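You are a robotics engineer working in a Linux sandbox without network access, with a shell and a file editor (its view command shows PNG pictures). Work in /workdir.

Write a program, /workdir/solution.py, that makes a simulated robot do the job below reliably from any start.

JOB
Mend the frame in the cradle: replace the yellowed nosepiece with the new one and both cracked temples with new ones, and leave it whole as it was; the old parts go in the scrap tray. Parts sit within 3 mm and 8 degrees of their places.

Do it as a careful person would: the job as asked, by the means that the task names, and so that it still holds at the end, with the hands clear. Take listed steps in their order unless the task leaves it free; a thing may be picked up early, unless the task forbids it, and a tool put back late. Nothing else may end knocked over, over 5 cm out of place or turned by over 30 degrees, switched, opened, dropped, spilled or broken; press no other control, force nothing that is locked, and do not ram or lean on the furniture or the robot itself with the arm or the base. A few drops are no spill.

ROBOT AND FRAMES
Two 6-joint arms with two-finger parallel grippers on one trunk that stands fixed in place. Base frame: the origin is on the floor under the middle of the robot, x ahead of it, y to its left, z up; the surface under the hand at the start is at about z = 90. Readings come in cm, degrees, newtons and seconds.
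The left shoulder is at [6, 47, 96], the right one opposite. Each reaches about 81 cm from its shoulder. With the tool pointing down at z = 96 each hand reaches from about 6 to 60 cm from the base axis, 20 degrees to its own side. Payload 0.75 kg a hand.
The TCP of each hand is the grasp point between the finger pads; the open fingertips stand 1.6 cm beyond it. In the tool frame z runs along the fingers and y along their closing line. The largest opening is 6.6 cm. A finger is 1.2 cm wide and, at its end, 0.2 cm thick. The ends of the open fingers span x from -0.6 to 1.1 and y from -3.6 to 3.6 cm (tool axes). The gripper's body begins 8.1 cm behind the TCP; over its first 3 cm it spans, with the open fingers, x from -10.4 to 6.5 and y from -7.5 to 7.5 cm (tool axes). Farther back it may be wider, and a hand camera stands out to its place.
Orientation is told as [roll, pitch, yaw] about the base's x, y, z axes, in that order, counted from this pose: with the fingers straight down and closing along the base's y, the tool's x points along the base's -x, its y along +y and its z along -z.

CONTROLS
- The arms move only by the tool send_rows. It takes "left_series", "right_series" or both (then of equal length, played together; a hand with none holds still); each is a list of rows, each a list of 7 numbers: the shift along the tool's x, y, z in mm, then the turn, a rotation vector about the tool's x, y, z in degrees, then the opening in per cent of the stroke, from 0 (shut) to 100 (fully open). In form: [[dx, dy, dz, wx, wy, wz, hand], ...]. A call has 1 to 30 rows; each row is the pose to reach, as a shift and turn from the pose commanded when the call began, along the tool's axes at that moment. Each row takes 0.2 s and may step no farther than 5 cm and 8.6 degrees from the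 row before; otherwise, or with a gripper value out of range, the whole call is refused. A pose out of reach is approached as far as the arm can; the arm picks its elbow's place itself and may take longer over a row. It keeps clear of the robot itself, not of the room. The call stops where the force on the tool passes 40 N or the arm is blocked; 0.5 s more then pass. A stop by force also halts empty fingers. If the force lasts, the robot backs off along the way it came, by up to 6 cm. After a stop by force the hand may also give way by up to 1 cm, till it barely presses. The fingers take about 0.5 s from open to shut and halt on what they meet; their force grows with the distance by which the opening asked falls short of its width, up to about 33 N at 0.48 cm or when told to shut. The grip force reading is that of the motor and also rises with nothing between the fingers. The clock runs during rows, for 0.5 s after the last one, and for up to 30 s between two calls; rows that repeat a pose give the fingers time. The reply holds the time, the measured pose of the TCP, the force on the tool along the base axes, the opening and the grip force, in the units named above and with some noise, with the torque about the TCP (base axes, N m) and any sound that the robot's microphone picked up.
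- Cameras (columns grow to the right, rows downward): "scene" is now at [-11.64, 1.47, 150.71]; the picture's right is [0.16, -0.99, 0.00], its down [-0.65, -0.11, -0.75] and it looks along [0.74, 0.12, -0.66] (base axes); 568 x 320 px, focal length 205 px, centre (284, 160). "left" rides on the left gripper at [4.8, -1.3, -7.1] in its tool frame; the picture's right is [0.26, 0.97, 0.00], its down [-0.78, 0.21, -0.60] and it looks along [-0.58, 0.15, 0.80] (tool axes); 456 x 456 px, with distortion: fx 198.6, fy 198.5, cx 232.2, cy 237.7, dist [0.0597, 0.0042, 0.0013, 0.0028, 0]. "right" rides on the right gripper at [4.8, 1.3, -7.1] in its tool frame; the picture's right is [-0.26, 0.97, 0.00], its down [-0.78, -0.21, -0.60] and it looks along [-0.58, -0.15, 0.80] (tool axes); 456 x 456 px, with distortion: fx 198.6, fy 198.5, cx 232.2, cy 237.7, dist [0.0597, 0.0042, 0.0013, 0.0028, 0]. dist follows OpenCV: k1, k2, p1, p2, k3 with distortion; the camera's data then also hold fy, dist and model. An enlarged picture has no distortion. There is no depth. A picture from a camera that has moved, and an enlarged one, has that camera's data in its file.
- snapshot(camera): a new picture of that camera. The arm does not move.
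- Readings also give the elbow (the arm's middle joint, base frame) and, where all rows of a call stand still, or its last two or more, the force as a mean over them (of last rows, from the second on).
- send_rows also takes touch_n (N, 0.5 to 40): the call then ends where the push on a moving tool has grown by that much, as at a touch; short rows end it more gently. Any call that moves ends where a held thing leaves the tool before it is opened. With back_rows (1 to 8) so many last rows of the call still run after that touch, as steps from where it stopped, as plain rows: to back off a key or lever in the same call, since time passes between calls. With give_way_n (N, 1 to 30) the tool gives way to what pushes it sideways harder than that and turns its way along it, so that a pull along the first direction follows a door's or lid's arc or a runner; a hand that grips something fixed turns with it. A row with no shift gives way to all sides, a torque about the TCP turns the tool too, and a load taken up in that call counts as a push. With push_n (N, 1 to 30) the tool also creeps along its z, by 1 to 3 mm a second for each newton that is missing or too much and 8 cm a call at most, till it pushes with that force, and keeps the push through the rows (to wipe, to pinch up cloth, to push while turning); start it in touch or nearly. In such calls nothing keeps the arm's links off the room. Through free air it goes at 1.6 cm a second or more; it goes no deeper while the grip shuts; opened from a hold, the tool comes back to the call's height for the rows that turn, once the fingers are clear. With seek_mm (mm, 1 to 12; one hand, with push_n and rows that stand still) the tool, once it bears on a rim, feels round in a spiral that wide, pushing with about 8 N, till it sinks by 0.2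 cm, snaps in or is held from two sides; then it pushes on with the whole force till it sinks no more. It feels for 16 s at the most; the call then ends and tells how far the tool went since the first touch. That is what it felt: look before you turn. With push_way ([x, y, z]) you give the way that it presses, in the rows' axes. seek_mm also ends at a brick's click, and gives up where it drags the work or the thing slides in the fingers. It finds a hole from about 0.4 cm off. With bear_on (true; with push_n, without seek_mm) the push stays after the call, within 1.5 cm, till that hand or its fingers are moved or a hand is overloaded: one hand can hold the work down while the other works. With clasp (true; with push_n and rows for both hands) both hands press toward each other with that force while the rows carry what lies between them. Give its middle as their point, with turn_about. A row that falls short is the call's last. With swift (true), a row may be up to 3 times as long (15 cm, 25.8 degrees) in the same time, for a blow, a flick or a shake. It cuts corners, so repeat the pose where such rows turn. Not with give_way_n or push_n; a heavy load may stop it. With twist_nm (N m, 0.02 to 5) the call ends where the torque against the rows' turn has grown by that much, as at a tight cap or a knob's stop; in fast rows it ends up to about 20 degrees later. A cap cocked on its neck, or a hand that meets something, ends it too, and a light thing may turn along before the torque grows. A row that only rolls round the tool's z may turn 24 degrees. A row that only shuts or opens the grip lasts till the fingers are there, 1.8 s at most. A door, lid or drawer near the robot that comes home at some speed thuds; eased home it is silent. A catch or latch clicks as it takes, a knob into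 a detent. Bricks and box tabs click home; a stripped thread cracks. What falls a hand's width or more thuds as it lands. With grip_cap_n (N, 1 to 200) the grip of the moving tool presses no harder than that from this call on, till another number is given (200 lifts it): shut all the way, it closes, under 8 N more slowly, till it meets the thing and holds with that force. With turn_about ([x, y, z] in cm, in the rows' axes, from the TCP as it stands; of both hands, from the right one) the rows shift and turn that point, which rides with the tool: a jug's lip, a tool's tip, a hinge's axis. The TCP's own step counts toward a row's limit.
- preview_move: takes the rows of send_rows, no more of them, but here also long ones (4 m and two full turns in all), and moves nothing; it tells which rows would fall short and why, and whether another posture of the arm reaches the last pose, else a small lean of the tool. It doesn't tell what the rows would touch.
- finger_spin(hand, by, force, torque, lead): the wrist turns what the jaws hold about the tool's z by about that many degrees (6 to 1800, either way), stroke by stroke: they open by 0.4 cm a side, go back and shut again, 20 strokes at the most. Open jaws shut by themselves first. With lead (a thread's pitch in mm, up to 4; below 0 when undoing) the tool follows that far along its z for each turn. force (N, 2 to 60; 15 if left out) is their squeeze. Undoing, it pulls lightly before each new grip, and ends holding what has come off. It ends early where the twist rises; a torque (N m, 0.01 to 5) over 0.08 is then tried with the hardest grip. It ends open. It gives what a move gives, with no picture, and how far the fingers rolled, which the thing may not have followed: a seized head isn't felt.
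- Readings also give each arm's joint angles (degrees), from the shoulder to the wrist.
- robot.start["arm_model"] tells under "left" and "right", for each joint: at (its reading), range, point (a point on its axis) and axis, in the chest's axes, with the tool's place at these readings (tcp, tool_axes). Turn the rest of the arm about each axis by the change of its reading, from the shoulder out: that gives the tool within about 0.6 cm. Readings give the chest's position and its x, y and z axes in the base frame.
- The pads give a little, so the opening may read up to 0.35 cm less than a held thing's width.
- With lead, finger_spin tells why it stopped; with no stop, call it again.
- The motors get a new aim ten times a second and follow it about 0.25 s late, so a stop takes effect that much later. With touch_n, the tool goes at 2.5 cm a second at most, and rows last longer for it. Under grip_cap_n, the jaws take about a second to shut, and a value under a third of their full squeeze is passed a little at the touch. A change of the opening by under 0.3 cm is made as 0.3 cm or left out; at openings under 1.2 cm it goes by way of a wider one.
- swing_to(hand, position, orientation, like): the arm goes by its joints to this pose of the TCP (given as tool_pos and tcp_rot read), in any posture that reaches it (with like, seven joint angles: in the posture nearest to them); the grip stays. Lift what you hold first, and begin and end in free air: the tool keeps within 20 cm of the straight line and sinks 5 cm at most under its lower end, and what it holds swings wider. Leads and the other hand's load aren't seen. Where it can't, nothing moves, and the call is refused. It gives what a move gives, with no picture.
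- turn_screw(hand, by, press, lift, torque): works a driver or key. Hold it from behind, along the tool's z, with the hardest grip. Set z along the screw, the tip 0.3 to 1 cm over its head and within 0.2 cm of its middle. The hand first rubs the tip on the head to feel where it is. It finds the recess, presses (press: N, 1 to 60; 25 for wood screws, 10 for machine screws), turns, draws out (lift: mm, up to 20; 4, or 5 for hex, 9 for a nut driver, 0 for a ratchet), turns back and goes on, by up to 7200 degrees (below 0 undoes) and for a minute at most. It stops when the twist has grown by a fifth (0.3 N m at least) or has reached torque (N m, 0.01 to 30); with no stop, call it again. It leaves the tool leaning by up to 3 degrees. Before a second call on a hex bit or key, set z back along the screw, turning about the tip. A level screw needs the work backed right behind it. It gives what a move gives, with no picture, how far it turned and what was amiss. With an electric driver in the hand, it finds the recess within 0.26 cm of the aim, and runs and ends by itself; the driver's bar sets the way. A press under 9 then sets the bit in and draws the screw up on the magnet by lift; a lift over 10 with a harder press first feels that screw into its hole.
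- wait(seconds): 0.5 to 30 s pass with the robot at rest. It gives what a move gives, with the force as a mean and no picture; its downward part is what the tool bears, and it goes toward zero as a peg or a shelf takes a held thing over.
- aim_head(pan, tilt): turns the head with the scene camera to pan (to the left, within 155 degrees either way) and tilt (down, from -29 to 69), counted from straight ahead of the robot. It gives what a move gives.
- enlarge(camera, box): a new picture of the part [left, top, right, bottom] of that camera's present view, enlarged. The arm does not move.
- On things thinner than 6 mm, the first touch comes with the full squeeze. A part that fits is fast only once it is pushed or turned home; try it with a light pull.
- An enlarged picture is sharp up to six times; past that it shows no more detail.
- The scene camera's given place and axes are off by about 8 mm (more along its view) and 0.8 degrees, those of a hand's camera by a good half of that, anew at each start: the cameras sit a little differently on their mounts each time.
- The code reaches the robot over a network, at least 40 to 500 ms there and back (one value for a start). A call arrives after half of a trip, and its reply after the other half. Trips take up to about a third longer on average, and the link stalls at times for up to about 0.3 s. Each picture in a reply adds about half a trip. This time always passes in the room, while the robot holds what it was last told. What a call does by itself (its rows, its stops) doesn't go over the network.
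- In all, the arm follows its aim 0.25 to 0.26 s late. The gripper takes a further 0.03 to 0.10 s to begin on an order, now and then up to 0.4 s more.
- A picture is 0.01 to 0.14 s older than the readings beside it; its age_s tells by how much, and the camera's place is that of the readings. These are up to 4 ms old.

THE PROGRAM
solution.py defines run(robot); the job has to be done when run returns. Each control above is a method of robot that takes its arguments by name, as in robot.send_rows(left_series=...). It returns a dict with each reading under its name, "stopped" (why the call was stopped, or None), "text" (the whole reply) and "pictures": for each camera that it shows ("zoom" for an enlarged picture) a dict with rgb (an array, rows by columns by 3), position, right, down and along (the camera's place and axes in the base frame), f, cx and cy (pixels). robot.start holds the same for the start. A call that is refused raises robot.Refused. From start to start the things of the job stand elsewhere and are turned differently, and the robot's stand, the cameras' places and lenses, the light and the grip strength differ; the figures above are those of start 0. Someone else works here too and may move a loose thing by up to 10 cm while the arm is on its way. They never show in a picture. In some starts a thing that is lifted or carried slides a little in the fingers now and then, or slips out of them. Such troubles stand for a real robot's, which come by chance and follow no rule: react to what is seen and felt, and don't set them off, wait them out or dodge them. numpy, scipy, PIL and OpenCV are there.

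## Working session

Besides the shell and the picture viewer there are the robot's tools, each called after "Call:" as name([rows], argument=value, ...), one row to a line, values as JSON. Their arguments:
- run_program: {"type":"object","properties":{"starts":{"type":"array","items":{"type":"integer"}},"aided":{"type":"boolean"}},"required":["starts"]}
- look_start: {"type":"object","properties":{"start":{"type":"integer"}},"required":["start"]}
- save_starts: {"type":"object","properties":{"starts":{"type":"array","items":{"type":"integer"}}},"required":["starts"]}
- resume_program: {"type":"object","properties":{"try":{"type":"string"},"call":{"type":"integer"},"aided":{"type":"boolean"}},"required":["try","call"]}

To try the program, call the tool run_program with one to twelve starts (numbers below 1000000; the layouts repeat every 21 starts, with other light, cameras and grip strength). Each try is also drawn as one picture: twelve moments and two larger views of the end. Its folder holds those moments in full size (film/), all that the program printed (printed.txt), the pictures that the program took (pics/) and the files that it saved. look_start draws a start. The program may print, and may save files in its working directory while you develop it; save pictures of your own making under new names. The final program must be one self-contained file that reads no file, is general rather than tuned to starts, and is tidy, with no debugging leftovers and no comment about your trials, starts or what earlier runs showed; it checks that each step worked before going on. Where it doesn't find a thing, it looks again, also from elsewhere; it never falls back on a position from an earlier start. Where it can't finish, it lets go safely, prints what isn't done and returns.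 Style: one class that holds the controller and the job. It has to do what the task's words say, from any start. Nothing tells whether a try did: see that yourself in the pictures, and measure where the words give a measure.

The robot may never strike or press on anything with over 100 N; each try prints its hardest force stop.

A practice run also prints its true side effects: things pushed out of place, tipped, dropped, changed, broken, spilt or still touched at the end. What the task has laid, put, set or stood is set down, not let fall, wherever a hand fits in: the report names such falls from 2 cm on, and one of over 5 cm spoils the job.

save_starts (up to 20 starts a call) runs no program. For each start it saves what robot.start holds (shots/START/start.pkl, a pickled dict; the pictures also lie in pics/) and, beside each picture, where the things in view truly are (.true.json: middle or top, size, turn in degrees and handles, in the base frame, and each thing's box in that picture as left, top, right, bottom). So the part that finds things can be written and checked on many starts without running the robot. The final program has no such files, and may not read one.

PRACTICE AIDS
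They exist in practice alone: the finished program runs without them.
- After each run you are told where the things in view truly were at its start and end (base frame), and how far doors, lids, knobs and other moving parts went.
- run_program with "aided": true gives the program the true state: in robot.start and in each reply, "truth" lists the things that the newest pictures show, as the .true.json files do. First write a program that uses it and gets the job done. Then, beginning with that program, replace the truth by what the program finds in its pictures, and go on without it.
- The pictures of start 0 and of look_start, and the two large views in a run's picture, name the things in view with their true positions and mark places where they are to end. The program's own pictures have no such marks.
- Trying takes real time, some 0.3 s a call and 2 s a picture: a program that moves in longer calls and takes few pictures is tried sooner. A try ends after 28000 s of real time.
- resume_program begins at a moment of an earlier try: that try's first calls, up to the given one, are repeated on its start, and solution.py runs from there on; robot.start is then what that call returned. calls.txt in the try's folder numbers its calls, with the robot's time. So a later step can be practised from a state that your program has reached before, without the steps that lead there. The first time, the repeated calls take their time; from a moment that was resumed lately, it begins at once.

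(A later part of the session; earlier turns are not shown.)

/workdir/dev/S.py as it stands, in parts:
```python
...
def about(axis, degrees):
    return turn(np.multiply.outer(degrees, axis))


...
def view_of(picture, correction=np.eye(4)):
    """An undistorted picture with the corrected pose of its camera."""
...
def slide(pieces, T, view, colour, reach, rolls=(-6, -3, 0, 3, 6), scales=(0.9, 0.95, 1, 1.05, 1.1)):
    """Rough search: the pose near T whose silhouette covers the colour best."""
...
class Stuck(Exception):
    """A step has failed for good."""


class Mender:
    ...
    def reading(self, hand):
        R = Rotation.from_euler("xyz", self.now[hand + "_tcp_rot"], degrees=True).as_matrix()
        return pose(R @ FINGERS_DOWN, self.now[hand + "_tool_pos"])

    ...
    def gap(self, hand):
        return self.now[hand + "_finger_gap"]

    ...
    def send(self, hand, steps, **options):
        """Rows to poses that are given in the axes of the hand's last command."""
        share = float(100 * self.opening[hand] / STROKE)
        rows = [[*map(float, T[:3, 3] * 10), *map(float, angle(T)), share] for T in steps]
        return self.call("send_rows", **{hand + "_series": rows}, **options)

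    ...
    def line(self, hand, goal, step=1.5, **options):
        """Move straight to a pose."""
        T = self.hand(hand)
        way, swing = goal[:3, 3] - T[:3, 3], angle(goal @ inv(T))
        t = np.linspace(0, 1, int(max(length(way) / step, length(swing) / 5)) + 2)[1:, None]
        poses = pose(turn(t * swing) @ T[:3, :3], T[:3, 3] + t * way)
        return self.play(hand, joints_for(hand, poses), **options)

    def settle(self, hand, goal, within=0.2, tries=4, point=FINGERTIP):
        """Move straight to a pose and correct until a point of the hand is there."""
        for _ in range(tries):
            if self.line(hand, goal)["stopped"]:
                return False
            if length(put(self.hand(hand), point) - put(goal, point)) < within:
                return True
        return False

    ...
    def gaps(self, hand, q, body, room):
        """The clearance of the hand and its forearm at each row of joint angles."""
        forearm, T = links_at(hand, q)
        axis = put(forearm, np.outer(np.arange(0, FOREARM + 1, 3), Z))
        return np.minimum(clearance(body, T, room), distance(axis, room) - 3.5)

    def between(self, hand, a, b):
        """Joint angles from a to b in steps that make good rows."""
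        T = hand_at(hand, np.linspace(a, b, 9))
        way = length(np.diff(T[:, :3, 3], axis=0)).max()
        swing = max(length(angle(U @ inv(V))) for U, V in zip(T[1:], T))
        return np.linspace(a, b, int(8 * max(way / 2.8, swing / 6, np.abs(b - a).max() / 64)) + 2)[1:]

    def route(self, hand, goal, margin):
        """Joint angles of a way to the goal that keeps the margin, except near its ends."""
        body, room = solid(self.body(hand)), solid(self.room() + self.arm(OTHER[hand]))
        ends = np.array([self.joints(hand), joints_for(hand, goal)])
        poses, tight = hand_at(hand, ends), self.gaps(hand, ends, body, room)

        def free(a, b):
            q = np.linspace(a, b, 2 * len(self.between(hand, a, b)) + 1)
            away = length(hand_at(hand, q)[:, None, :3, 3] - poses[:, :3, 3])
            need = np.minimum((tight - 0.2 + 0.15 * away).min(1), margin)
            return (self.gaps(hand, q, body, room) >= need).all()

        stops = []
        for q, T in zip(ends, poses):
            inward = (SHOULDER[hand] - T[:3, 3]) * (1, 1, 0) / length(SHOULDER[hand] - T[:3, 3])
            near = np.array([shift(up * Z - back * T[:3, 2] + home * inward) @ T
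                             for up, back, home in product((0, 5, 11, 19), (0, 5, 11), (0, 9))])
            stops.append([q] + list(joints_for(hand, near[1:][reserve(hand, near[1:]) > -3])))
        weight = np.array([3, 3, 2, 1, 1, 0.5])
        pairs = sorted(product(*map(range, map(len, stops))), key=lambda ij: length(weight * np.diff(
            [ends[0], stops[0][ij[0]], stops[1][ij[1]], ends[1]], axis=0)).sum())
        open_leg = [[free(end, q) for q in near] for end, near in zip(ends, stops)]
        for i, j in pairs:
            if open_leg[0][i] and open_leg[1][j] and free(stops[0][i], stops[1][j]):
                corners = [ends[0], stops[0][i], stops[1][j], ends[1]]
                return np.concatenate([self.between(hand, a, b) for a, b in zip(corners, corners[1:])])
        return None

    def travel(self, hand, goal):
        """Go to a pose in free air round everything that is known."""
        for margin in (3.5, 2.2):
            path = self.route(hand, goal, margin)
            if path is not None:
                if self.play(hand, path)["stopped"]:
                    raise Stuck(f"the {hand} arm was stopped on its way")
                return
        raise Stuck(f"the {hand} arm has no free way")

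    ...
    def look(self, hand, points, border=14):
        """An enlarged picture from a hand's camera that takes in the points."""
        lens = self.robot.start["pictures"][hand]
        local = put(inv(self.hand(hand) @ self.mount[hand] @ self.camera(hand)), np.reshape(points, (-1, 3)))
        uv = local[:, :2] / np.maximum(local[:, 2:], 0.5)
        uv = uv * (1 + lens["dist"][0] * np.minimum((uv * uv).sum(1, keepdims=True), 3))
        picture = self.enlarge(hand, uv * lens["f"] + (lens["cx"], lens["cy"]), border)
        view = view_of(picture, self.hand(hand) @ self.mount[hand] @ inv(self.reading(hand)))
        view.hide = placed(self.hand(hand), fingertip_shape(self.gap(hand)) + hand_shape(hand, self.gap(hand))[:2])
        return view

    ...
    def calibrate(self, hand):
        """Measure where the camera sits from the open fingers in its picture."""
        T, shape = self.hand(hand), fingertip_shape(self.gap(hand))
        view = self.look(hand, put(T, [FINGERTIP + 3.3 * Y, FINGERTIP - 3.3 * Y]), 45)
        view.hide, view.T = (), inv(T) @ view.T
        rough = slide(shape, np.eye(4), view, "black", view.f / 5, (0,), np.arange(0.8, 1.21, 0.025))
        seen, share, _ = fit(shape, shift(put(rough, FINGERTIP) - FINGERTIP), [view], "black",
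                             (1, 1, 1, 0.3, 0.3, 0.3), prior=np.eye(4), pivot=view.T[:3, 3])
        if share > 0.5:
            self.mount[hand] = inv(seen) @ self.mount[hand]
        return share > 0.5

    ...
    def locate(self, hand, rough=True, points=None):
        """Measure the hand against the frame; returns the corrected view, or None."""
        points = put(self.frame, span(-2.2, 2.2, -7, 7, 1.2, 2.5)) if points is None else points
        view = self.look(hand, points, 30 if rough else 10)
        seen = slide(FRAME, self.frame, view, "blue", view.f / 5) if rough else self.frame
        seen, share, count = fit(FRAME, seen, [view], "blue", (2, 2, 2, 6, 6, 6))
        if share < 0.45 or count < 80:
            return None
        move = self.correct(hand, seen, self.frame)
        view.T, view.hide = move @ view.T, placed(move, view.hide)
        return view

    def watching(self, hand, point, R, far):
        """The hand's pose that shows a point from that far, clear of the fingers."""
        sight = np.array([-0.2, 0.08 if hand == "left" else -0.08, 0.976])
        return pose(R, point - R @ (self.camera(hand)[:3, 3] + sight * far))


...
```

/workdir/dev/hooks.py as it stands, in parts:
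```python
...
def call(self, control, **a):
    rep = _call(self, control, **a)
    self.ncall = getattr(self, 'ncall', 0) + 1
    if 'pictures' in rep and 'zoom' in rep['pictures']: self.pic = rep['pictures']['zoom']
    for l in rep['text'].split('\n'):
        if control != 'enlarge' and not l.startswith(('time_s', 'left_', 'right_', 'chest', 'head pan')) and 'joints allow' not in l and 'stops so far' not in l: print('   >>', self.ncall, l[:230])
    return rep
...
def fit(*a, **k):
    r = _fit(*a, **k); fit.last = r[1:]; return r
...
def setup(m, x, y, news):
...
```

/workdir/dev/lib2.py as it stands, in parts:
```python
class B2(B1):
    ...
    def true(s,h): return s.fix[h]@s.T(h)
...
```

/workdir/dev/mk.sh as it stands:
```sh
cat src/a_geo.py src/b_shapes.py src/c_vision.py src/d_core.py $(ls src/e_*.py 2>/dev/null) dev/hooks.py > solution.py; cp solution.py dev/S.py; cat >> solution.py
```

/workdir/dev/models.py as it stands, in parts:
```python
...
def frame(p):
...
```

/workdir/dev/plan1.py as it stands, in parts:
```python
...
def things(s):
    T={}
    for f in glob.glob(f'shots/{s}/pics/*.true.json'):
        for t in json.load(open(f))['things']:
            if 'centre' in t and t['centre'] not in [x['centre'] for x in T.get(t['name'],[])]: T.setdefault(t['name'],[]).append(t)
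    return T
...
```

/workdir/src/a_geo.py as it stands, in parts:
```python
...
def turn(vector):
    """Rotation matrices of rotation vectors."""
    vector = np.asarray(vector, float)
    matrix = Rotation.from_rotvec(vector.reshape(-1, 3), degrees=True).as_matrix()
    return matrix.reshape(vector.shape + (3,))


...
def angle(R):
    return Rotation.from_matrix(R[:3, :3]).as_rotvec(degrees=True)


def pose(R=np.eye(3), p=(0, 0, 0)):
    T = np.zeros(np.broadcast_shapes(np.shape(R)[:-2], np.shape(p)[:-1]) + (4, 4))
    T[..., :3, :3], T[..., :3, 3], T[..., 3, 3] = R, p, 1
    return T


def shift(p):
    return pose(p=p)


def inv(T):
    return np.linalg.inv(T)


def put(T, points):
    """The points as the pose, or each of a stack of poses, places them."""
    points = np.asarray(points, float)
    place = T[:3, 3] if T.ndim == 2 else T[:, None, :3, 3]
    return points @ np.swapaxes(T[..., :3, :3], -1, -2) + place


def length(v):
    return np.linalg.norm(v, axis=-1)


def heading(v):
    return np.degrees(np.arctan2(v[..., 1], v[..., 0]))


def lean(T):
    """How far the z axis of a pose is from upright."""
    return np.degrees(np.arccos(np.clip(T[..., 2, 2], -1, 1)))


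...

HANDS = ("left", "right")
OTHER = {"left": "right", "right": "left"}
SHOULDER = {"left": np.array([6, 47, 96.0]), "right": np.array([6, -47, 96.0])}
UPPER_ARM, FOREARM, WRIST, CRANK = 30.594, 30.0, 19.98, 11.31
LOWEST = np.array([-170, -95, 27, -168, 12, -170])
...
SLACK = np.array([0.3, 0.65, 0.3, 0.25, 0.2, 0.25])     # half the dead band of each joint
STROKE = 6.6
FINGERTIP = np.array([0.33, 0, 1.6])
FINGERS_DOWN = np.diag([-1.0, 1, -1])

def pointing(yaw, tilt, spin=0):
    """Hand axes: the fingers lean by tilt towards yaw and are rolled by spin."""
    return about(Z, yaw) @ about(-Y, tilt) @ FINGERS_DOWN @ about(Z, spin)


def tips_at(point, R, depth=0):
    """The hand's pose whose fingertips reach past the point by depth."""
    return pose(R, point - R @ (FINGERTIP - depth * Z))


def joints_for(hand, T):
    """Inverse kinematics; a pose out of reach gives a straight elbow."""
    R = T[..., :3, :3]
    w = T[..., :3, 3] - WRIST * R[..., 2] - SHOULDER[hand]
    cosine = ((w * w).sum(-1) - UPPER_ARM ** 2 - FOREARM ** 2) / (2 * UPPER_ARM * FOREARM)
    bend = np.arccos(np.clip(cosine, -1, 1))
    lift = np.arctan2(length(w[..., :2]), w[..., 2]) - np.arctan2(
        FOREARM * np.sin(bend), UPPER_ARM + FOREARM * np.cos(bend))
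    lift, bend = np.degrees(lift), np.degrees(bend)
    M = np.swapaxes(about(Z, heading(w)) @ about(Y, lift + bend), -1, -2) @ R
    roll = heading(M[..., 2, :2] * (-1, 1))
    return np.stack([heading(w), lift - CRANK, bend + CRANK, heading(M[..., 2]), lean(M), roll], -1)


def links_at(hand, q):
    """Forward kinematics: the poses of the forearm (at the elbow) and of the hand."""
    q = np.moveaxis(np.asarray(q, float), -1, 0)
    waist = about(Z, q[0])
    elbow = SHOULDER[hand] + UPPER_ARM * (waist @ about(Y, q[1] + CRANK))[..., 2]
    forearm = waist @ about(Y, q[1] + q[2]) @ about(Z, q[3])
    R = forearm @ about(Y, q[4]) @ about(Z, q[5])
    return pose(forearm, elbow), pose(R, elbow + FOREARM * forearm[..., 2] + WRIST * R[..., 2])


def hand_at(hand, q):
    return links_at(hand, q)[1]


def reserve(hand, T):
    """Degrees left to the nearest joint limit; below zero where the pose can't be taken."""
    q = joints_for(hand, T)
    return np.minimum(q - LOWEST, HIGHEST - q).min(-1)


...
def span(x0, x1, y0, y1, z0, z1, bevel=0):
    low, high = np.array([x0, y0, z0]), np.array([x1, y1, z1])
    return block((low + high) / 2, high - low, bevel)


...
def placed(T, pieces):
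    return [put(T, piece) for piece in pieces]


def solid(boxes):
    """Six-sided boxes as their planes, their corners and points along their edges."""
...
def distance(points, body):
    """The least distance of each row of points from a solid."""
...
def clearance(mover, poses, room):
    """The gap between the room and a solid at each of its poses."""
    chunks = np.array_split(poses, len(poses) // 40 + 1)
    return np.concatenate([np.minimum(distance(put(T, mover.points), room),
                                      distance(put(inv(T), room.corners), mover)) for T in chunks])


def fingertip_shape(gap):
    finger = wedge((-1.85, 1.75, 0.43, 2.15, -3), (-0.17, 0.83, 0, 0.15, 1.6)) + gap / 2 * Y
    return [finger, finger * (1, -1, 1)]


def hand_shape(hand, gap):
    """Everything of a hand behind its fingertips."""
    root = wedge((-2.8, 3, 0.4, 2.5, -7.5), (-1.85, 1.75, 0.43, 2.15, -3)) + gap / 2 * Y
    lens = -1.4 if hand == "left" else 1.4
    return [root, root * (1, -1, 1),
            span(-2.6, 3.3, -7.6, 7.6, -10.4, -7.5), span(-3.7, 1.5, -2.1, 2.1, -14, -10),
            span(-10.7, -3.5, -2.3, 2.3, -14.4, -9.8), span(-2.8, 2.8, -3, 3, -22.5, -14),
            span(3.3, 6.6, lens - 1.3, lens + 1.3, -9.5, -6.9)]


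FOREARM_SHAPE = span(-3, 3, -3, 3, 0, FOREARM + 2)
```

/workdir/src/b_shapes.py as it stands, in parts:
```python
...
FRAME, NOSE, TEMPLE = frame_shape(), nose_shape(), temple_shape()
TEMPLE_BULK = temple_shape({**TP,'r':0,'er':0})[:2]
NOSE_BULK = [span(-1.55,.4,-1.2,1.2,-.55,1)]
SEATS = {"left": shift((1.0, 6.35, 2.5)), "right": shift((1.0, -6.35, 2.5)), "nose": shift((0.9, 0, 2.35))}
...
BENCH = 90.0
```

```bash
cd /workdir; python3 - <<'E'
s=open('src/a_geo.py').read()
a=s.index('HANDS = ("left"'); b=s.index('UPPER_ARM, FOREARM')
s=s[:a]+s[b:]
s=s.replace('''def pointing(yaw''','''def arm_model(name):
    """An arm as the robot believes it; the shoulder's place and the joints' errors are learnt."""
    side = 1 if name == "left" else -1
    axes = [(0.256 * side, 0.967, 0), (-0.776, 0.205 * side, -0.597), (-0.577, 0.153 * side, 0.802)]
    return Bag(name=name, side=side, shoulder=np.array([6, 47 * side, 96.0]), error=np.zeros(6),
               camera=pose(np.transpose(axes), (4.8, -1.3 * side, -7.1)))


def pointing(yaw''')
s=s.replace('def joints_for(hand, T)','def joints_for(arm, T)').replace('SHOULDER[hand]','arm.shoulder')
s=s.replace('''    return np.stack([heading(w), lift - CRANK, bend + CRANK, heading(M[..., 2]), lean(M), roll], -1)''','''    q = [heading(w), lift - CRANK, bend + CRANK, heading(M[..., 2]), lean(M), roll]
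    return np.stack(q, -1) - arm.error''')
s=s.replace('def links_at(hand, q)','def links_at(arm, q)').replace('np.moveaxis(np.asarray(q, float), -1, 0)','np.moveaxis(q + arm.error, -1, 0)')
s=s.replace('''def hand_at(hand, q):
    return links_at(hand, q)[1]
''','''def hand_at(arm, q):
    return links_at(arm, q)[1]


def levers(arm, q, point):
    """Per degree of each joint: the shift of a point that rides with the hand, and the turn."""
    moves = hand_at(arm, q + 0.01 * np.eye(6)) @ inv(hand_at(arm, q))
    return np.array([np.r_[put(T, point) - point, angle(T)] for T in moves]).T * 100
''')
s=s.replace('def reserve(hand, T)','def reserve(arm, T)').replace('q = joints_for(hand, T)','q = joints_for(arm, T)')
s=s.replace('def hand_shape(hand, gap)','def hand_shape(arm, gap)').replace('lens = -1.4 if hand == "left" else 1.4','lens = -1.4 * arm.side')
s=s.replace('STROKE = 6.6','STIFFNESS = np.array([75, 460, 400, 18, 65, 18])         # of each joint, N cm per degree\nSTROKE = 6.6')
open('src/a_geo.py','w').write(s)
E
cat > src/d_core.py <<'E'
# ------------------------------------------------------------------------------- the job


class Stuck(Exception):
    """A step has failed for good."""


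class Mender:
    def __init__(self, robot):
        self.robot = robot
        self.now = dict(robot.start)
        self.left, self.right = self.arms = [arm_model(name) for name in ("left", "right")]
        for arm, other in zip(self.arms, self.arms[::-1]):
            arm.other, arm.believed = other, arm_model(arm.name)
            arm.doubt = np.diag(np.square([1.5, 1, 1.2, 3, 2, 2, 1, 1, 0.3]))   # of errors and shoulder
            arm.checked_at = self.joints(arm)       # joint angles at the last measurement
            arm.mount = np.eye(4)                   # error of the camera's place in the hand
            arm.slack = SLACK.copy()
            arm.lead = np.zeros(6)                  # how far each joint's command is ahead
            arm.opening = STROKE
            arm.load = None                         # the part in the hand
        self.things = {}                            # boxes to keep clear of, by name
        self.frame = None

    # ---- readings

    def call(self, control, **arguments):
        reply = getattr(self.robot, control)(**arguments)
        self.now.update(reply)
        return reply

    def reading(self, arm):
        R = Rotation.from_euler("xyz", self.now[arm.name + "_tcp_rot"], degrees=True).as_matrix()
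        return pose(R @ FINGERS_DOWN, self.now[arm.name + "_tool_pos"])

    def joints(self, arm):
        return joints_for(arm.believed, self.reading(arm))

    def hand(self, arm):
        return hand_at(arm, self.joints(arm))

    def tips(self, arm):
        return put(self.hand(arm), FINGERTIP)

    def gap(self, arm):
        return self.now[arm.name + "_finger_gap"]

    # ---- motion

    def send(self, arm, steps, **options):
        """Rows to poses that are given in the axes of the hand's last command."""
        share = float(100 * arm.opening / STROKE)
        rows = [[*map(float, T[:3, 3] * 10), *map(float, angle(T)), share] for T in steps]
        return self.call("send_rows", **{arm.name + "_series": rows}, **options)

    def command(self, arm, aims, **options):
        """Command these joint angles, one set to a row."""
        origin = hand_at(arm.believed, self.joints(arm) + arm.lead)
        reply = self.send(arm, inv(origin) @ hand_at(arm.believed, np.array(aims)), **options)
        arm.lead = np.zeros(6) if reply["stopped"] else aims[-1] - self.joints(arm)
        return not reply["stopped"]

    def play(self, arm, path, learn=True, **options):
        """Follow joint angles, commanding each joint ahead by its dead band."""
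        for part in np.array_split(path, (len(path) + 29) // 30):
            begin, before = self.joints(arm), arm.lead
            lead, anchor, aims = before, begin, []
            for q in part:
                moves = np.abs(q - anchor) > (0.04, 0.04, 0.05, 0.1, 0.1, 0.1)
                lead = np.where(moves, np.sign(q - anchor) * arm.slack, lead)
                anchor = np.where(moves, q, anchor)
                aims.append(anchor + lead)
            if not self.command(arm, aims, **options):
                return False
            end = self.joints(arm)
            went = (end - begin) * np.sign(lead) > 0.15
            if learn and np.abs(end - begin).max() < 12:
                short = np.clip((anchor - end) * np.sign(lead), -0.5, 0.5)
                turned = went & (lead * before < -0.8 * arm.slack ** 2)
                arm.slack = np.clip(arm.slack + 0.15 * turned * short, 0.4 * SLACK, 2 * SLACK)
            arm.lead = np.clip(np.where(went, lead * 2, arm.lead), -arm.slack, arm.slack)
        return True

    def line(self, arm, goal, step=1.5, **options):
        """Move straight to a pose."""
        T = self.hand(arm)
        way, swing = goal[:3, 3] - T[:3, 3], angle(goal @ inv(T))
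        t = np.linspace(0, 1, int(max(length(way) / step, length(swing) / 4)) + 2)[1:, None]
        poses = pose(turn(t * swing) @ T[:3, :3], T[:3, 3] + t * way)
        return self.play(arm, joints_for(arm, poses), **options)

    def settle(self, arm, goal, within=0.2, tries=4, point=FINGERTIP):
        """Move straight to a pose and correct until a point of the hand is there."""
        for _ in range(tries):
            if not self.line(arm, goal):
                return False
            if length(put(self.hand(arm), point) - put(goal, point)) < within:
                return True
        return False

    def bear(self, arm, goal, point, force, rows=4):
        """Hold a pose and wind the joints up so that a point exerts the force."""
        q, begin = joints_for(arm, goal), self.joints(arm) + arm.lead
        wind = np.degrees(np.asarray(force) @ levers(arm, q, put(goal, point))[:3]) / STIFFNESS
        rows = max(rows, len(self.between(arm, begin, q + wind)))
        return self.command(arm, np.linspace(begin, q + wind, rows + 1)[1:])

    def fingers(self, arm, opening, **options):
        arm.opening = opening
        return self.send(arm, [np.eye(4)] * 2, **options)

    # ---- keeping clear

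    def body(self, arm, opening=None, load=None):
        opening = arm.opening if opening is None else opening
        load = load or arm.load
        boxes = hand_shape(arm, opening) + fingertip_shape(opening)
        return boxes + (placed(load.in_hand, load.bulk) if load else [])

    def bulk(self, arm, T=None, **state):
        forearm, T = links_at(arm, self.joints(arm) if T is None else joints_for(arm, T))
        return placed(T, self.body(arm, **state)) + [put(forearm, FOREARM_SHAPE)]

    def room(self, *without):
        return [box for name, boxes in self.things.items() if name not in without for box in boxes]

    def gaps(self, arm, q, body, room):
        """The clearance of the hand and its forearm at each row of joint angles."""
        forearm, T = links_at(arm, q)
        axis = put(forearm, np.outer(np.arange(0, FOREARM + 1, 3), Z))
        return np.minimum(clearance(body, T, room), distance(axis, room) - 3.5)

    def between(self, arm, a, b):
        """Joint angles from a to b in steps that make good rows."""
        T = hand_at(arm, np.linspace(a, b, 9))
        way = length(np.diff(T[:, :3, 3], axis=0)).max()
        swing = max(length(angle(U @ inv(V))) for U, V in zip(T[1:], T))
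        return np.linspace(a, b, int(8 * max(way / 2.8, swing / 6, np.abs(b - a).max() / 64)) + 2)[1:]

    def route(self, arm, goal, margin):
        """Joint angles of a way to the goal that keeps the margin, except near its ends."""
        body, room = solid(self.body(arm)), solid(self.room() + self.bulk(arm.other))
        ends = np.array([self.joints(arm), joints_for(arm, goal)])
        poses, tight = hand_at(arm, ends), self.gaps(arm, ends, body, room)
        known = {}

        def free(a, b):
            if (*a, *b) not in known:
                q = np.linspace(a, b, 2 * len(self.between(arm, a, b)) + 1)
                away = length(hand_at(arm, q)[:, None, :3, 3] - poses[:, :3, 3])
                need = np.minimum((tight - 0.2 + 0.15 * away).min(1), margin)
                known[(*a, *b)] = (self.gaps(arm, q, body, room) >= need).all()
            return known[(*a, *b)]

        stops = []
        for q, T in zip(ends, poses):
            inward = (arm.shoulder - T[:3, 3]) * (1, 1, 0) / length(arm.shoulder - T[:3, 3])
            near = np.array([shift(up * Z - back * T[:3, 2] + home * inward) @ T
                             for up, back, home in product((0, 5, 11, 19), (0, 5, 11), (0, 9))])[1:]
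            stops.append([q, *joints_for(arm, near[reserve(arm, near) > -3])])
        ways = [np.array([ends[0], a, b, ends[1]]) for a, b in product(*stops)]
        for way in sorted(ways, key=lambda w: length(np.diff(w, axis=0) * (3, 3, 2, 1, 1, 0.5)).sum()):
            if free(*way[:2]) and free(*way[2:]) and free(*way[1:3]):
                return np.concatenate([self.between(arm, a, b) for a, b in zip(way, way[1:])])
        return None

    def travel(self, arm, goal):
        """Go to a pose in free air round everything that is known."""
        for margin in (3.5, 2.2):
            path = self.route(arm, goal, margin)
            if path is not None:
                if not self.play(arm, path):
                    raise Stuck(f"the {arm.name} arm was stopped on its way")
                return
        raise Stuck(f"the {arm.name} arm has no free way")

    # ---- seeing

    def enlarge(self, camera, uv, border):
        size = np.array(self.robot.start["pictures"][camera]["rgb"].shape[1::-1])
        low, high = np.clip(uv.min(0), 0, size), np.clip(uv.max(0), 0, size)
        half = size / 2 * np.clip(((high - low + 2 * border) / size).max(), 1 / 6, 1)
        middle = np.clip((low + high) / 2, half, size - half)
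        box = [int(v) for v in np.r_[middle - half, middle + half]]
        return self.call("enlarge", camera=camera, box=box)["pictures"]["zoom"]

    def look(self, arm, points, border=14):
        """An enlarged picture from a hand's camera that takes in the points."""
        lens, T = self.robot.start["pictures"][arm.name], self.hand(arm)
        local = put(inv(T @ arm.mount @ arm.camera), np.reshape(points, (-1, 3)))
        uv = local[:, :2] / np.maximum(local[:, 2:], 0.5)
        uv = uv * (1 + lens["dist"][0] * np.minimum((uv * uv).sum(1, keepdims=True), 3))
        picture = self.enlarge(arm.name, uv * lens["f"] + (lens["cx"], lens["cy"]), border)
        view = view_of(picture, T @ arm.mount @ inv(self.reading(arm)))
        view.hide = placed(T, fingertip_shape(self.gap(arm)) + hand_shape(arm, self.gap(arm))[:2])
        return view

    def calibrate(self, arm):
        """Measure where the camera sits from the open fingers in its picture."""
        T, shape = self.hand(arm), fingertip_shape(self.gap(arm))
        view = self.look(arm, put(T, [FINGERTIP + 3.3 * Y, FINGERTIP - 3.3 * Y]), 45)
        view.hide, view.T = (), inv(T) @ view.T
        rough = slide(shape, np.eye(4), view, "black", view.f / 5, (0,), np.arange(0.8, 1.21, 0.025))
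        seen, share, _ = fit(shape, shift(put(rough, FINGERTIP) - FINGERTIP), [view], "black",
                             (1, 1, 1, 0.3, 0.3, 0.3), prior=np.eye(4), pivot=view.T[:3, 3])
        if share > 0.5:
            arm.mount = inv(seen) @ arm.mount
        return share > 0.5

    def learn(self, arm, true_hand, point):
        """Kalman step for the arm's errors, from its pose as measured against a point of the work."""
        q = self.joints(arm)
        drift = np.minimum(0.03 + 0.01 * np.abs(q - arm.checked_at).max(), 0.35)
        doubt = arm.doubt + np.diag(np.square([0.3 * drift] + [drift] * 5 + [0.05] * 3))
        H = np.c_[levers(arm, q, point), np.eye(6, 3)]
        noise = np.diag(np.square([0.02, 0.02, 0.02, 0.2, 0.7, 0.2]))
        gain = doubt @ H.T @ np.linalg.inv(H @ doubt @ H.T + noise)
        change = np.zeros(9)
        for _ in range(3):
            move = true_hand @ inv(self.hand(arm))
            step = gain @ (np.r_[put(move, point) - point, angle(move)] + H @ change) - change
            arm.error, arm.shoulder, change = arm.error + step[:6], arm.shoulder + step[6:], change + step
        arm.doubt, arm.checked_at = doubt - gain @ H @ doubt, q

    def locate(self, arm, rough=True, points=None):
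        """Measure the hand against the frame; returns the corrected view, or None."""
        points = put(self.frame, span(-2.2, 2.2, -7, 7, 1.2, 2.5)) if points is None else points
        view = self.look(arm, points, 30 if rough else 10)
        seen = slide(FRAME, self.frame, view, "blue", view.f / 5) if rough else self.frame
        seen, share, count = fit(FRAME, seen, [view], "blue", (2, 2, 2, 6, 6, 6))
        if share < 0.45 or count < 80:
            return None
        move = self.frame @ inv(seen)
        self.learn(arm, move @ self.hand(arm), points.mean(0))
        view.T, view.hide = move @ view.T, placed(move, view.hide)
        return view

    def watching(self, arm, point, R, far):
        """The hand's pose that shows a point from that far, clear of the fingers."""
        return pose(R, point - R @ (arm.camera[:3, 3] + far * np.array([-0.2, 0.08 * arm.side, 0.976])))
E
bash dev/mk.sh <<'E'
def run(robot):
    m=Mender(robot); setup(m,40,-1,[(39.6,-15.2,-103),(38.5,-19.9,-103)]); rng=np.random.default_rng(0); log=[]
    for a in m.arms: m.calibrate(a)
    m.travel(m.right,pose(pointing(50,10),(28,-28,118)))
    a=m.left; m.travel(a,m.watching(a,np.array([40,-1,91.5]),pointing(-20,40),22)); m.locate(a); print(fit.last,a.error,a.shoulder)
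    m.fingers(a,0)
    for ang in ((-45,15,0),(-45,45,60),(0,50,0),(-100,45,-40)):
        G=tips_at(np.array([33,30,90.]),pointing(*ang)); m.travel(a,shift(3*Z)@G); m.settle(a,shift(1.5*Z)@G)
        m.line(a,shift(-1*Z)@G,.3,touch_n=4,learn=False); G=m.hand(a); print(ang,'touch',m.tips(a),m.joints(a))
        for F in (5,10,15,20,10,0):
            m.bear(a,G,FINGERTIP,-F*Z); m.call('wait',seconds=.5)
            q=m.joints(a); J=levers(a.believed,q,m.reading(a)[:3,3]); f=np.array(m.now['left_ft_force']); t=np.array(m.now['left_ft_torque'])
            tau=-(np.degrees(f@J[:3])+100*t@J[3:]); log.append((tau,a.lead.copy()))
            print(F,f,'slid',m.tips(a)-put(G,FINGERTIP),angle(m.hand(a)@inv(G)),'lead',a.lead,'tau',tau.round(0))
        m.line(a,shift(3*Z)@G)
    T=np.array(log); print([np.polyfit(T[:,1,j],T[:,0,j],1).round(1) for j in range(6)])
E
```

```text
(no output)
```

Call:
run_program(starts=[0])

```text
start 0: the program ran to its end; ended at 120 s after 73 calls; force stops 0; side effects: none; picture: runs/013_start0/film.png
truly, at the start (base frame, cm): glasses front middle [40.0, -1.0, 91.8], turned -90.0 degrees; new nosepiece middle [49.3, -25.4, 90.6], turned 81.0 degrees; new temple middle [39.6, -15.2, 97.9], turned -103.0 degrees; new temple middle [38.5, -19.9, 97.9], turned -103.0 degrees; cracked temple middle [39.9, 5.4, 98.9], turned -90.0 degrees; cracked temple middle [39.9, -7.3, 98.9], turned -90.0 degrees; scrap tray top [39.5, 17.5, 90.4], turned -90.0 degrees; spares board middle [35.6, -16.8, 91.7], turned -103.0 degrees; scrap tray middle [39.5, 17.5, 91.7], turned -90.0 degrees; blue round glasses left temple middle [55.4, -14.5, 92.9], turned to 0.0 degrees (shut 85.0, open 0.0); optical screwdriver middle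 [54.7, 17.4, 90.5], turned -84.0 degrees; glasses middle [62.0, -22.0, 92.5], turned 0.0 degrees; job tray middle [62.0, -14.0, 92.1], turned 0.0 degrees; right bench top drawer middle [41.6, -2.0, 77.3], slid to -0.0 (shut 0.0, open 29.0); black glasses case lid middle [57.0, 36.0, 94.6], turned to -0.0 degrees (shut 0.0, open 105.0); blue round glasses right temple middle [68.6, -14.5, 92.9], turned to 0.0 degrees (shut 85.0, open 0.0)
truly, at the end (base frame, cm): glasses front middle [40.0, -1.0, 91.8], turned -90.0 degrees; new nosepiece middle [49.3, -25.4, 90.6], turned 81.0 degrees; new temple middle [39.6, -15.2, 97.9], turned -103.0 degrees; new temple middle [38.5, -19.9, 97.9], turned -103.0 degrees; yellowed nosepiece middle [40.2, -1.0, 92.6], turned -90.0 degrees; cracked temple middle [39.9, 5.4, 98.9], turned -90.0 degrees; cracked temple middle [39.9, -7.3, 98.9], turned -90.0 degrees; scrap tray top [39.5, 17.5, 90.4], turned -90.0 degrees; scrap tray middle [39.5, 17.5, 91.7], turned -90.0 degrees; optical screwdriver middle [54.7, 17.4, 90.5], turned -84.0 degrees; black glasses case lid middle [57.0, 36.0, 94.6], turned to -0.0 degrees (shut 0.0, open 105.0); glasses case middle [57.0, 36.0, 91.4], turned -90.0 degrees; spares board middle [35.6, -16.8, 91.7], turned -103.0 degrees; glasses middle [54.0, 57.4, 92.1], turned -84.0 degrees; black round glasses right temple middle [62.2, 51.6, 92.5], turned to 0.0 degrees (shut 85.0, open 0.0); nose pad pliers middle [64.7, 8.1, 90.5], turned 80.0 degrees
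truly, parts that move: blue round glasses left temple turns from 85 (shut) to 0 (open) degrees: 0 at the start, 0 to 0 on the way, 0 at the end; right bench top drawer slides from 0 (shut) to 290 (open) mm: -0 at the start, -0 to -0 on the way, -0 at the end; black glasses case lid turns from 0 (shut) to 105 (open) degrees: -0 at the start, -0 to -0 on the way, -0 at the end; blue round glasses right temple turns from 85 (shut) to 0 (open) degrees: 0 at the start, 0 to 0 on the way, 0 at the end; nose pad pliers arm turns from 0 (shut) to 25 (open) degrees: -0 at the start, -0 to -0 on the way, -0 at the end; black round glasses right temple turns from 85 (shut) to 0 (open) degrees: 0 at the start, 0 to 0 on the way, 0 at the end
 0.7   0.38] lead [-0.27  0.23  0.04 -2.09 -0.47  2.64] tau [ 16. -32.  -5.  -1.   2.  -1.]
   >> 44 stopped in row 5 (left hand): the force on the tool changed by as much as was asked; the commanded pose now lies on the row's line, as far along as the tool got
(0, 50, 0) touch [33.06 29.93 90.52] [ -58.41  -11.11  148.35   79.7    42.41 -118.38]
5 [ 3.2 -0.9  4.9] slid [-0.21  0.14 -0.  ] [-0.66  1.14  0.81] lead [-0.27  0.99  0.58 -0.13 -0.3  -1.65] tau [-30. 161. 237. -92. -53.  -4.]
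10 [ 8.7 -2.5  9.6] slid [-0.25  0.2  -0.01] [-2.07  1.97  2.22] lead [-0.72  1.63  1.25 -1.12 -0.46 -1.65] tau [ -76.  321.  532. -198.  -84.   -6.]
15 [13.9 -3.1 17. ] slid [-0.25  0.22 -0.01] [-2.94  2.35  2.93] lead [-1.03  2.11  1.72 -3.08 -0.77 -1.48] tau [-137.  554.  871. -327. -148.  -15.]
20 [17.4 -3.8 21.3] slid [-0.25  0.27 -0.02] [-3.87  3.29  4.25] lead [-1.53  2.57  2.65 -3.59 -1.18 -2.24] tau [-187.  698. 1098. -403. -173.   -9.]
10 [ 8.6 -1.4 16. ] slid [-0.26  0.2  -0.02] [-2.28  2.26  2.29] lead [-1.    1.76  1.38 -0.43 -0.16 -2.  ] tau [-104.  489.  675. -221. -121.    2.]
0 [ 1.8 -1.7  1. ] slid [-0.11  0.05  0.14] [ 0.07  0.49 -0.26] lead [-0.17  0.69  0.11  1.31  0.31 -1.82] tau [  8.  38. 112. -28.   9.   5.]
   >> 60 stopped in row 7 (left hand): the force on the tool changed by as much as was asked; the commanded pose now lies on the row's line, as far along as the tool got
(-100, 45, -40) touch [32.94 29.98 90.43] [ -4.92   2.99 128.81 -49.55  66.01  86.2 ]
5 [ 2.3 -4.2  8.9] slid [-0.04  0.01 -0.02] [ 1.02 -0.37 -0.81] lead [ 0.5   0.56  0.56  2.05 -0.42  0.56] tau [ 66. 255. 268. 196. -66.   9.]
10 [ 4.1 -8.8 14.8] slid [-0.06  0.02 -0.02] [ 2.15 -1.46 -2.15] lead [ 1.19  1.22  1.16  3.9  -0.74  0.65] tau [152. 445. 487. 346. -86.   7.]
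15 [  6.5 -13.8  25.2] slid [-0.08  0.04 -0.03] [ 2.82 -2.46 -2.98] lead [ 1.65  1.9   1.49  6.23 -0.96  0.51] tau [ 236.  733.  794.  557. -153.   28.]
20 [0.  0.2 0.4] slid [-0.09 -0.01 -0.01] [ 3.76 -3.59 -4.07] lead [ 2.3   2.59  1.96  8.17 -1.18  0.49] tau [-8.  8.  5.  9. -6.  4.]
10 [-0.1 -0.5 -4.3] slid [ 0.33 -1.44  1.34] [-0.96 -2.23 -0.87] lead [ 2.33  2.09  1.48  7.56 -0.92  0.61] tau [  17. -113.  -84.  -51.   40.  -10.]
0 [ 0.  -0.5 -5. ] slid [ 1.11 -2.86  3.27] [-6.47 -1.51  2.45] lead [ 2.12  1.81  1.38  7.5  -1.03  0.6 ] tau [  18. -142. -107.  -70.   49.   -9.]
[array([48.6,  1.6]), array([122.4, 106.6]), array([261.1,  98.3]), array([ 27.8, -25.8]), array([123.4,  55.5]), array([ 0.1, -0.7])]
```

```bash
cd /workdir; head -16 runs/013_start0/printed.txt | cut -c1-220
```

```text
(np.float64(0.7410256410256411), np.int64(289)) [ 0.24 -0.17 -0.07 -1.86 -0.69 -1.07] [ 5.92 47.37 95.97]
   >> 9 stopped in row 7 (left hand): the force on the tool changed by as much as was asked; the commanded pose now lies on the row's line, as far along as the tool got
(-45, 15, 0) touch [33.09 30.   90.2 ] [-30.51  -8.4  129.46  -3.38  45.72  19.18]
5 [ 4.2 -2.3  2.7] slid [-0.06  0.05 -0.02] [ 0.08  0.2  -0.13] lead [-0.06  0.33  0.42  0.4   0.13 -0.23] tau [ -9. 128. 270.   6. 127.   0.]
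10 [ 4.5 -2.6  4.6] slid [-0.09  0.07 -0.01] [ 0.15  0.27 -0.23] lead [-0.08  0.65  0.83  0.71  0.41 -0.34] tau [-11. 193. 344.  13. 146.   5.]
15 [ 6.8 -5.9  9.1] slid [-0.1   0.08 -0.02] [ 0.29  0.27 -0.21] lead [ 0.    1.04  1.19  0.81  0.72 -0.12] tau [ 42. 330. 587.  32. 214.   1.]
20 [ 4.9 -4.9 10.6] slid [-0.11  0.09 -0.02] [ 0.49  0.2  -0.37] lead [ 0.11  1.42  1.54  0.89  1.17 -0.04] tau [ 44. 409. 598.  46. 220.   6.]
10 [ 2.7 -2.6  6.6] slid [-0.11  0.08 -0.02] [ 0.23  0.33 -0.43] lead [-0.02  0.7   0.8   0.57  0.33 -0.38] tau [ 23. 241. 342.  20. 115.   1.]
0 [ 2.9 -2.9  3.4] slid [-0.1   0.08 -0.02] [ 0.08  0.2  -0.03] lead [-0.06  0.02 -0.02  0.01 -0.33 -0.07] tau [ 26. 106. 222.  16.  73.   3.]
   >> 28 stopped in row 7 (left hand): the force on the tool changed by as much as was asked; the commanded pose now lies on the row's line, as far along as the tool got
(-45, 45, 60) touch [33.07 29.99 90.36] [-23.35 -19.13 152.58 -74.22  16.31 152.83]
5 [ 1.4 -3.2  2.3] slid [-0.14  0.07 -0.02] [ 0.62  0.18 -0.88] lead [-0.32  0.51  0.64 -2.04 -0.72  2.1 ] tau [ 56.  94. 180.  20.  -9.  -6.]
10 [ 6.4 -3.7  4.7] slid [-0.13  0.07 -0.03] [ 0.64 -0.03 -0.9 ] lead [-0.25  0.88  0.97 -0.32 -0.57  1.18] tau [ -0. 187. 429.  48.  33.  -5.]
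15 [ 0.8 -1.8 10.1] slid [-0.14  0.09 -0.04] [ 1.48 -0.35 -1.84] lead [-0.24  1.2   1.62 -0.99 -0.69  1.76] tau [ 36. 333. 420.  46.   2.  -8.]
20 [ 2.  -3.2 16. ] slid [-0.14  0.09 -0.05] [ 1.77 -0.7  -2.26] lead [-0.15  1.55  2.02  0.23 -0.54  0.93] tau [ 43. 525. 687.  76.  19. -10.]
10 [ 6.  -3.1  4.6] slid [-0.15  0.09 -0.03] [ 0.89  0.05 -1.07] lead [-0.41  0.87  1.1  -1.24 -0.87  1.91] tau [ -9. 185. 409.  46.  40.  -5.]
```

```bash
cd /workdir; sed -i 's/^STIFFNESS = .*/STIFFNESS = np.array([135, 340, 400, 88, 130, 40])      # of each joint, N cm per degree/' src/a_geo.py
cat > src/e_job.py <<'E'

    # ---- choosing poses

    def free_space(self, arm, poses, body, room, moves=(2.5 * Z,)):
        """The clearance at each pose; -inf where it, or a move from it, is out of reach."""
        gaps = np.full(len(poses), -np.inf)
        spare = np.min([reserve(arm, shift(move) @ poses) for move in (0 * Z, *moves)], 0)
        if (spare > 1).any():
            gaps[spare > 1] = self.gaps(arm, joints_for(arm, poses[spare > 1]), solid(body), solid(room))
        return gaps

    def park(self, arm):
        self.travel(arm, pose(pointing(-45 * arm.side, 10), (26, 38 * arm.side, 118)))

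    def grips(self, arm, part, at, room):
        """For each way to grip the part at that pose: its clearance there and on the way in."""
        poses = at @ part.grips
        gaps = self.free_space(arm, poses, self.body(arm, part.opening), room)
        good = gaps > 0
        if good.any():
            near = self.free_space(arm, poses[good], hand_shape(arm, part.opening), placed(at, part.bulk), ())
            before = self.free_space(arm, self.stand_off(poses[good], part), self.body(arm, part.opening), room, ())
            gaps[good] = np.min([gaps[good], near + 0.6, before - 0.3], 0)
        return gaps

    def stand_off(self, T, part):
        return T @ shift(-3.5 * Z)

    def holds(self, arm, part):
        """Poses that press the frame down while the part is pulled, each with its clearance and cost."""
        points = np.array([(x, y * side, LENS_TOP) for x, y, side in product((0.1, 0.7), (2.7, 3.3, 4), (1, -1))])
        seat = SEATS[part.seat][:3, 3]
        ends = np.array([(-1.9, 0), (1.9, 0), (0, -5.6), (0, 5.6)])
        lever = ((length(ends) ** 2 - ends @ seat[:2]) / (length(ends) ** 2 - points[:, :2] @ ends.T)).max(1)
        points, lever = points[lever < 2.4], lever[lever < 2.4]
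        i, yaw, tilt, spin = np.array(list(product(
            range(len(points)), range(-120, 121, 20), range(12, 67, 9), range(0, 360, 30)))).T
        R = pointing(yaw, tilt, spin)
        poses = self.frame @ tips_at(points[i] + np.outer(0.5 * np.abs(R[:, 2, 0]), Z), R)
        gaps = self.free_space(arm, poses, self.body(arm, 0), self.room("cradle", "bench"))
        good = gaps > 0.8
        low = self.free_space(arm, poses[good], hand_shape(arm, 0), self.things["cradle"] + self.things["bench"])
        gaps[good] = np.minimum(gaps[good], low + 0.7)
        cost = 0.5 * lever[i] + 0.008 * tilt + 0.05 * np.maximum(12 - reserve(arm, poses), 0)
        return poses, gaps, cost

    def drop_pose(self, arm, part, in_hand):
        """The hand's pose that lays the part lowest in the scrap tray, and the part's height there."""
        load = Bag(in_hand=in_hand, bulk=part.bulk)
        poses = self.tray @ part.lying @ inv(in_hand)
        body = self.body(arm, part.release, load)
        corners = np.concatenate(body)
        poses = shift(np.outer(BENCH + TRAY_FLOOR + 0.4 - put(poses, corners)[..., 2].min(1), Z)) @ poses
        best = (None, np.inf)
        for lift in (0, 0.7, 1.5):
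            T = shift(lift * Z) @ poses
            gaps = self.free_space(arm, T, body, self.room("bench", part.seat), (6 * Z,))
            height = put(T @ in_hand, [part.middle])[:, 0, 2] - BENCH - TRAY_FLOOR
            cost = np.where(gaps > 1, height - 0.5 * np.minimum(gaps, 2.5), np.inf)
            if cost.min() < np.inf:
                return T[cost.argmin()], height[cost.argmin()]
        return best

    def plan_pull(self, part):
        """Which hand pulls the part with which grip, and where the other one holds the frame."""
        at, plans = self.frame @ SEATS[part.seat], []
        for arm in self.arms:
            grip_gaps = self.grips(arm, part, at, self.room(part.seat))
            merit = np.minimum(grip_gaps, 2) - part.grip_cost
            if grip_gaps.max() < 0.8 or length((self.tray[:3, 3] - arm.shoulder)[:2]) > 78:
                continue
            poses, hold_gaps, hold_cost = self.holds(arm.other, part)
            few = np.argsort(hold_cost - np.minimum(hold_gaps, 2))[:500]
            few = few[hold_gaps[few] > 0.8]
            holder = solid(self.body(arm.other, 0))
            for i in np.argsort(-merit)[:30] if len(few) else ():
                if grip_gaps[i] > 0.8:
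                    T = at @ part.grips[i]
                    sweep = [box for U in (T, shift(2.5 * Z) @ T, self.stand_off(T, part))
                             for box in self.bulk(arm, U, opening=part.opening)]
                    apart = self.gaps(arm.other, joints_for(arm.other, poses[few]), holder, solid(sweep))
                    tight = np.minimum(np.minimum(0.7 * apart, hold_gaps[few]), min(grip_gaps[i], 2))
                    score = tight - hold_cost[few] - part.grip_cost[i]
                    k = np.where(tight > 0.7, score, -np.inf).argmax()
                    if tight[k] > 0.7:
                        plans.append(Bag(arm=arm, grip=i, hold=poses[few[k]], score=score[k], tight=tight[k]))
        best = None
        for plan in sorted(plans, key=lambda plan: -plan.score):
            if best is None or plan.score > best.score:
                plan.fall = self.drop_pose(plan.arm, part, inv(part.grips[plan.grip]))[1]
                plan.score -= 0.5 * max(plan.fall - 1.5, 0)
                best = plan if plan.fall < 4 and (best is None or plan.score > best.score) else best
        return best
E
cat >> src/b_shapes.py <<'E'
LENS_TOP, TRAY_FLOOR = 1.5, 0.4


def temple_part(seat):
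    """A temple: the ways to grip it, and to lay it in the tray."""
    height, yaw, skew, tilt, spin = np.array(list(product(
        (3.5, 5, 6.5, 8), range(0, 360, 90), (0, -12, 12), range(30, 101, 10), (0, 180)))).T
    grips = tips_at(np.outer(height, Z), pointing(yaw + skew, tilt, spin), 0.65)
    cost = 0.03 * height + 0.03 * np.abs(skew) + 0.004 * np.abs(tilt - 65)
    x, y, way, yaw, slope, roll = np.array(list(product(
        (0,), (-2, 0, 2), (0, 180), (-15, 0, 15), (75, 90, 105), range(0, 360, 30)))).T
    middle = np.array([-0.7, 0, 6.5])
    lying = pose(about(Z, way + yaw) @ about(Y, slope) @ about(Z, roll), np.c_[x, y, 0 * x]) @ shift(-middle)
    return Bag(seat=seat, shape=TEMPLE, bulk=TEMPLE_BULK, grips=grips, grip_cost=cost, opening=2.2, release=1.8,
               middle=middle, lying=lying)


def nose_part():
    tilt, spin = np.array(list(product(range(-50, 51, 10), (0, 180)))).T
    grips = tips_at(np.array([-1.2, 0, 0.5]), pointing(0, tilt, spin), 0.4)
    x, y, yaw, slope, roll = np.array(list(product((-4, 0, 4), (-2, 0, 2), range(0, 360, 30), (-30, 0, 30), (0,)))).T
    middle = np.array([-0.5, 0, 0.4])
    lying = pose(about(Z, yaw) @ about(Y, slope), np.c_[x, y, 0 * x]) @ shift(-middle)
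    return Bag(seat="nose", shape=NOSE, bulk=NOSE_BULK, grips=grips, grip_cost=0.005 * np.abs(tilt), opening=3.3, release=3.3,
               middle=middle, lying=lying)


E
cat >> dev/hooks.py <<'E'
    m.tray = m.frame @ shift((-.5, 18.5, 0))
def describe(T):
    z = T[:3, 2]; yaw = heading(z); tilt = 180 - lean(T); M = pointing(yaw, tilt).T @ T[:3, :3]
    return '(%.1f %.1f %.1f | %.0f %.0f %.0f)' % (*put(T, FINGERTIP), yaw, tilt, heading(M[:, 0]))
E
cat > dev/lay.py <<'E'
import sys,json,glob; sys.path.insert(0,'/workdir/dev')
from S import *
def things(s):
    T={}
    for f in glob.glob(f'/workdir/shots/{s}/pics/*.true.json'):
        for t in json.load(open(f))['things']:
            if 'centre' in t and not any(u['centre']==t['centre'] for u in T.get(t['name'],[])): T.setdefault(t['name'],[]).append(t)
    return T
def mender(s):
    T=things(s); m=Mender(Bag(start=pickle.load(open(f'/workdir/shots/{s}/start.pkl','rb'))))
    setup(m,*T['glasses front'][0]['centre'][:2],[(*t['centre'][:2],t['yaw']) for t in T['new temple']]); m.T=T
    return m
E
cat > dev/t5.py <<'E'
from lay import *
for s in map(int,sys.argv[1:]):
    m=mender(s)
    for seat in ('left','right','nose'):
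        t=time.time(); part=nose_part() if seat=='nose' else temple_part(seat); p=m.plan_pull(part); t=time.time()-t
        if p: print(s,m.frame[:2,3],seat,'by',p.arm.name,describe(SEATS[seat]@part.grips[p.grip]),'hold',describe(inv(m.frame)@p.hold),'tight %.1f fall %.1f  %.0fs'%(p.tight,p.fall,t),flush=True)
        else: print(s,seat,'NONE')
        del m.things[seat]
E
bash dev/mk.sh </dev/null; cd dev; time python3 t5.py 0 2 6 12
```

```text
0 [40. -1.] left by left (1.0 5.8 8.7 | -90 60 0) hold (0.1 4.0 1.9 | 0 57 0) tight 1.4 fall 1.2  2s
0 [40. -1.] right by left (1.0 -6.9 10.2 | -90 60 0) hold (0.1 -3.3 1.9 | 20 57 -150) tight 1.3 fall 1.2  1s
0 nose NONE
2 left NONE
2 [40. 19.] right by left (1.0 -7.0 10.4 | -90 80 0) hold (0.1 -2.7 1.9 | 40 57 -30) tight 1.1 fall 1.1  0s
2 nose NONE
6 left NONE
6 right NONE
6 nose NONE
12 [45. -6.] left by left (1.0 5.8 8.7 | -90 60 0) hold (0.1 4.0 1.9 | 0 57 0) tight 1.4 fall 1.2  1s
12 [45. -6.] right by left (1.0 -6.9 10.2 | -90 60 180) hold (0.1 -3.3 1.9 | 20 57 30) tight 1.2 fall 1.2  1s
12 nose NONE
real	0m6.461s
user	0m6.096s
sys	0m0.492s
```

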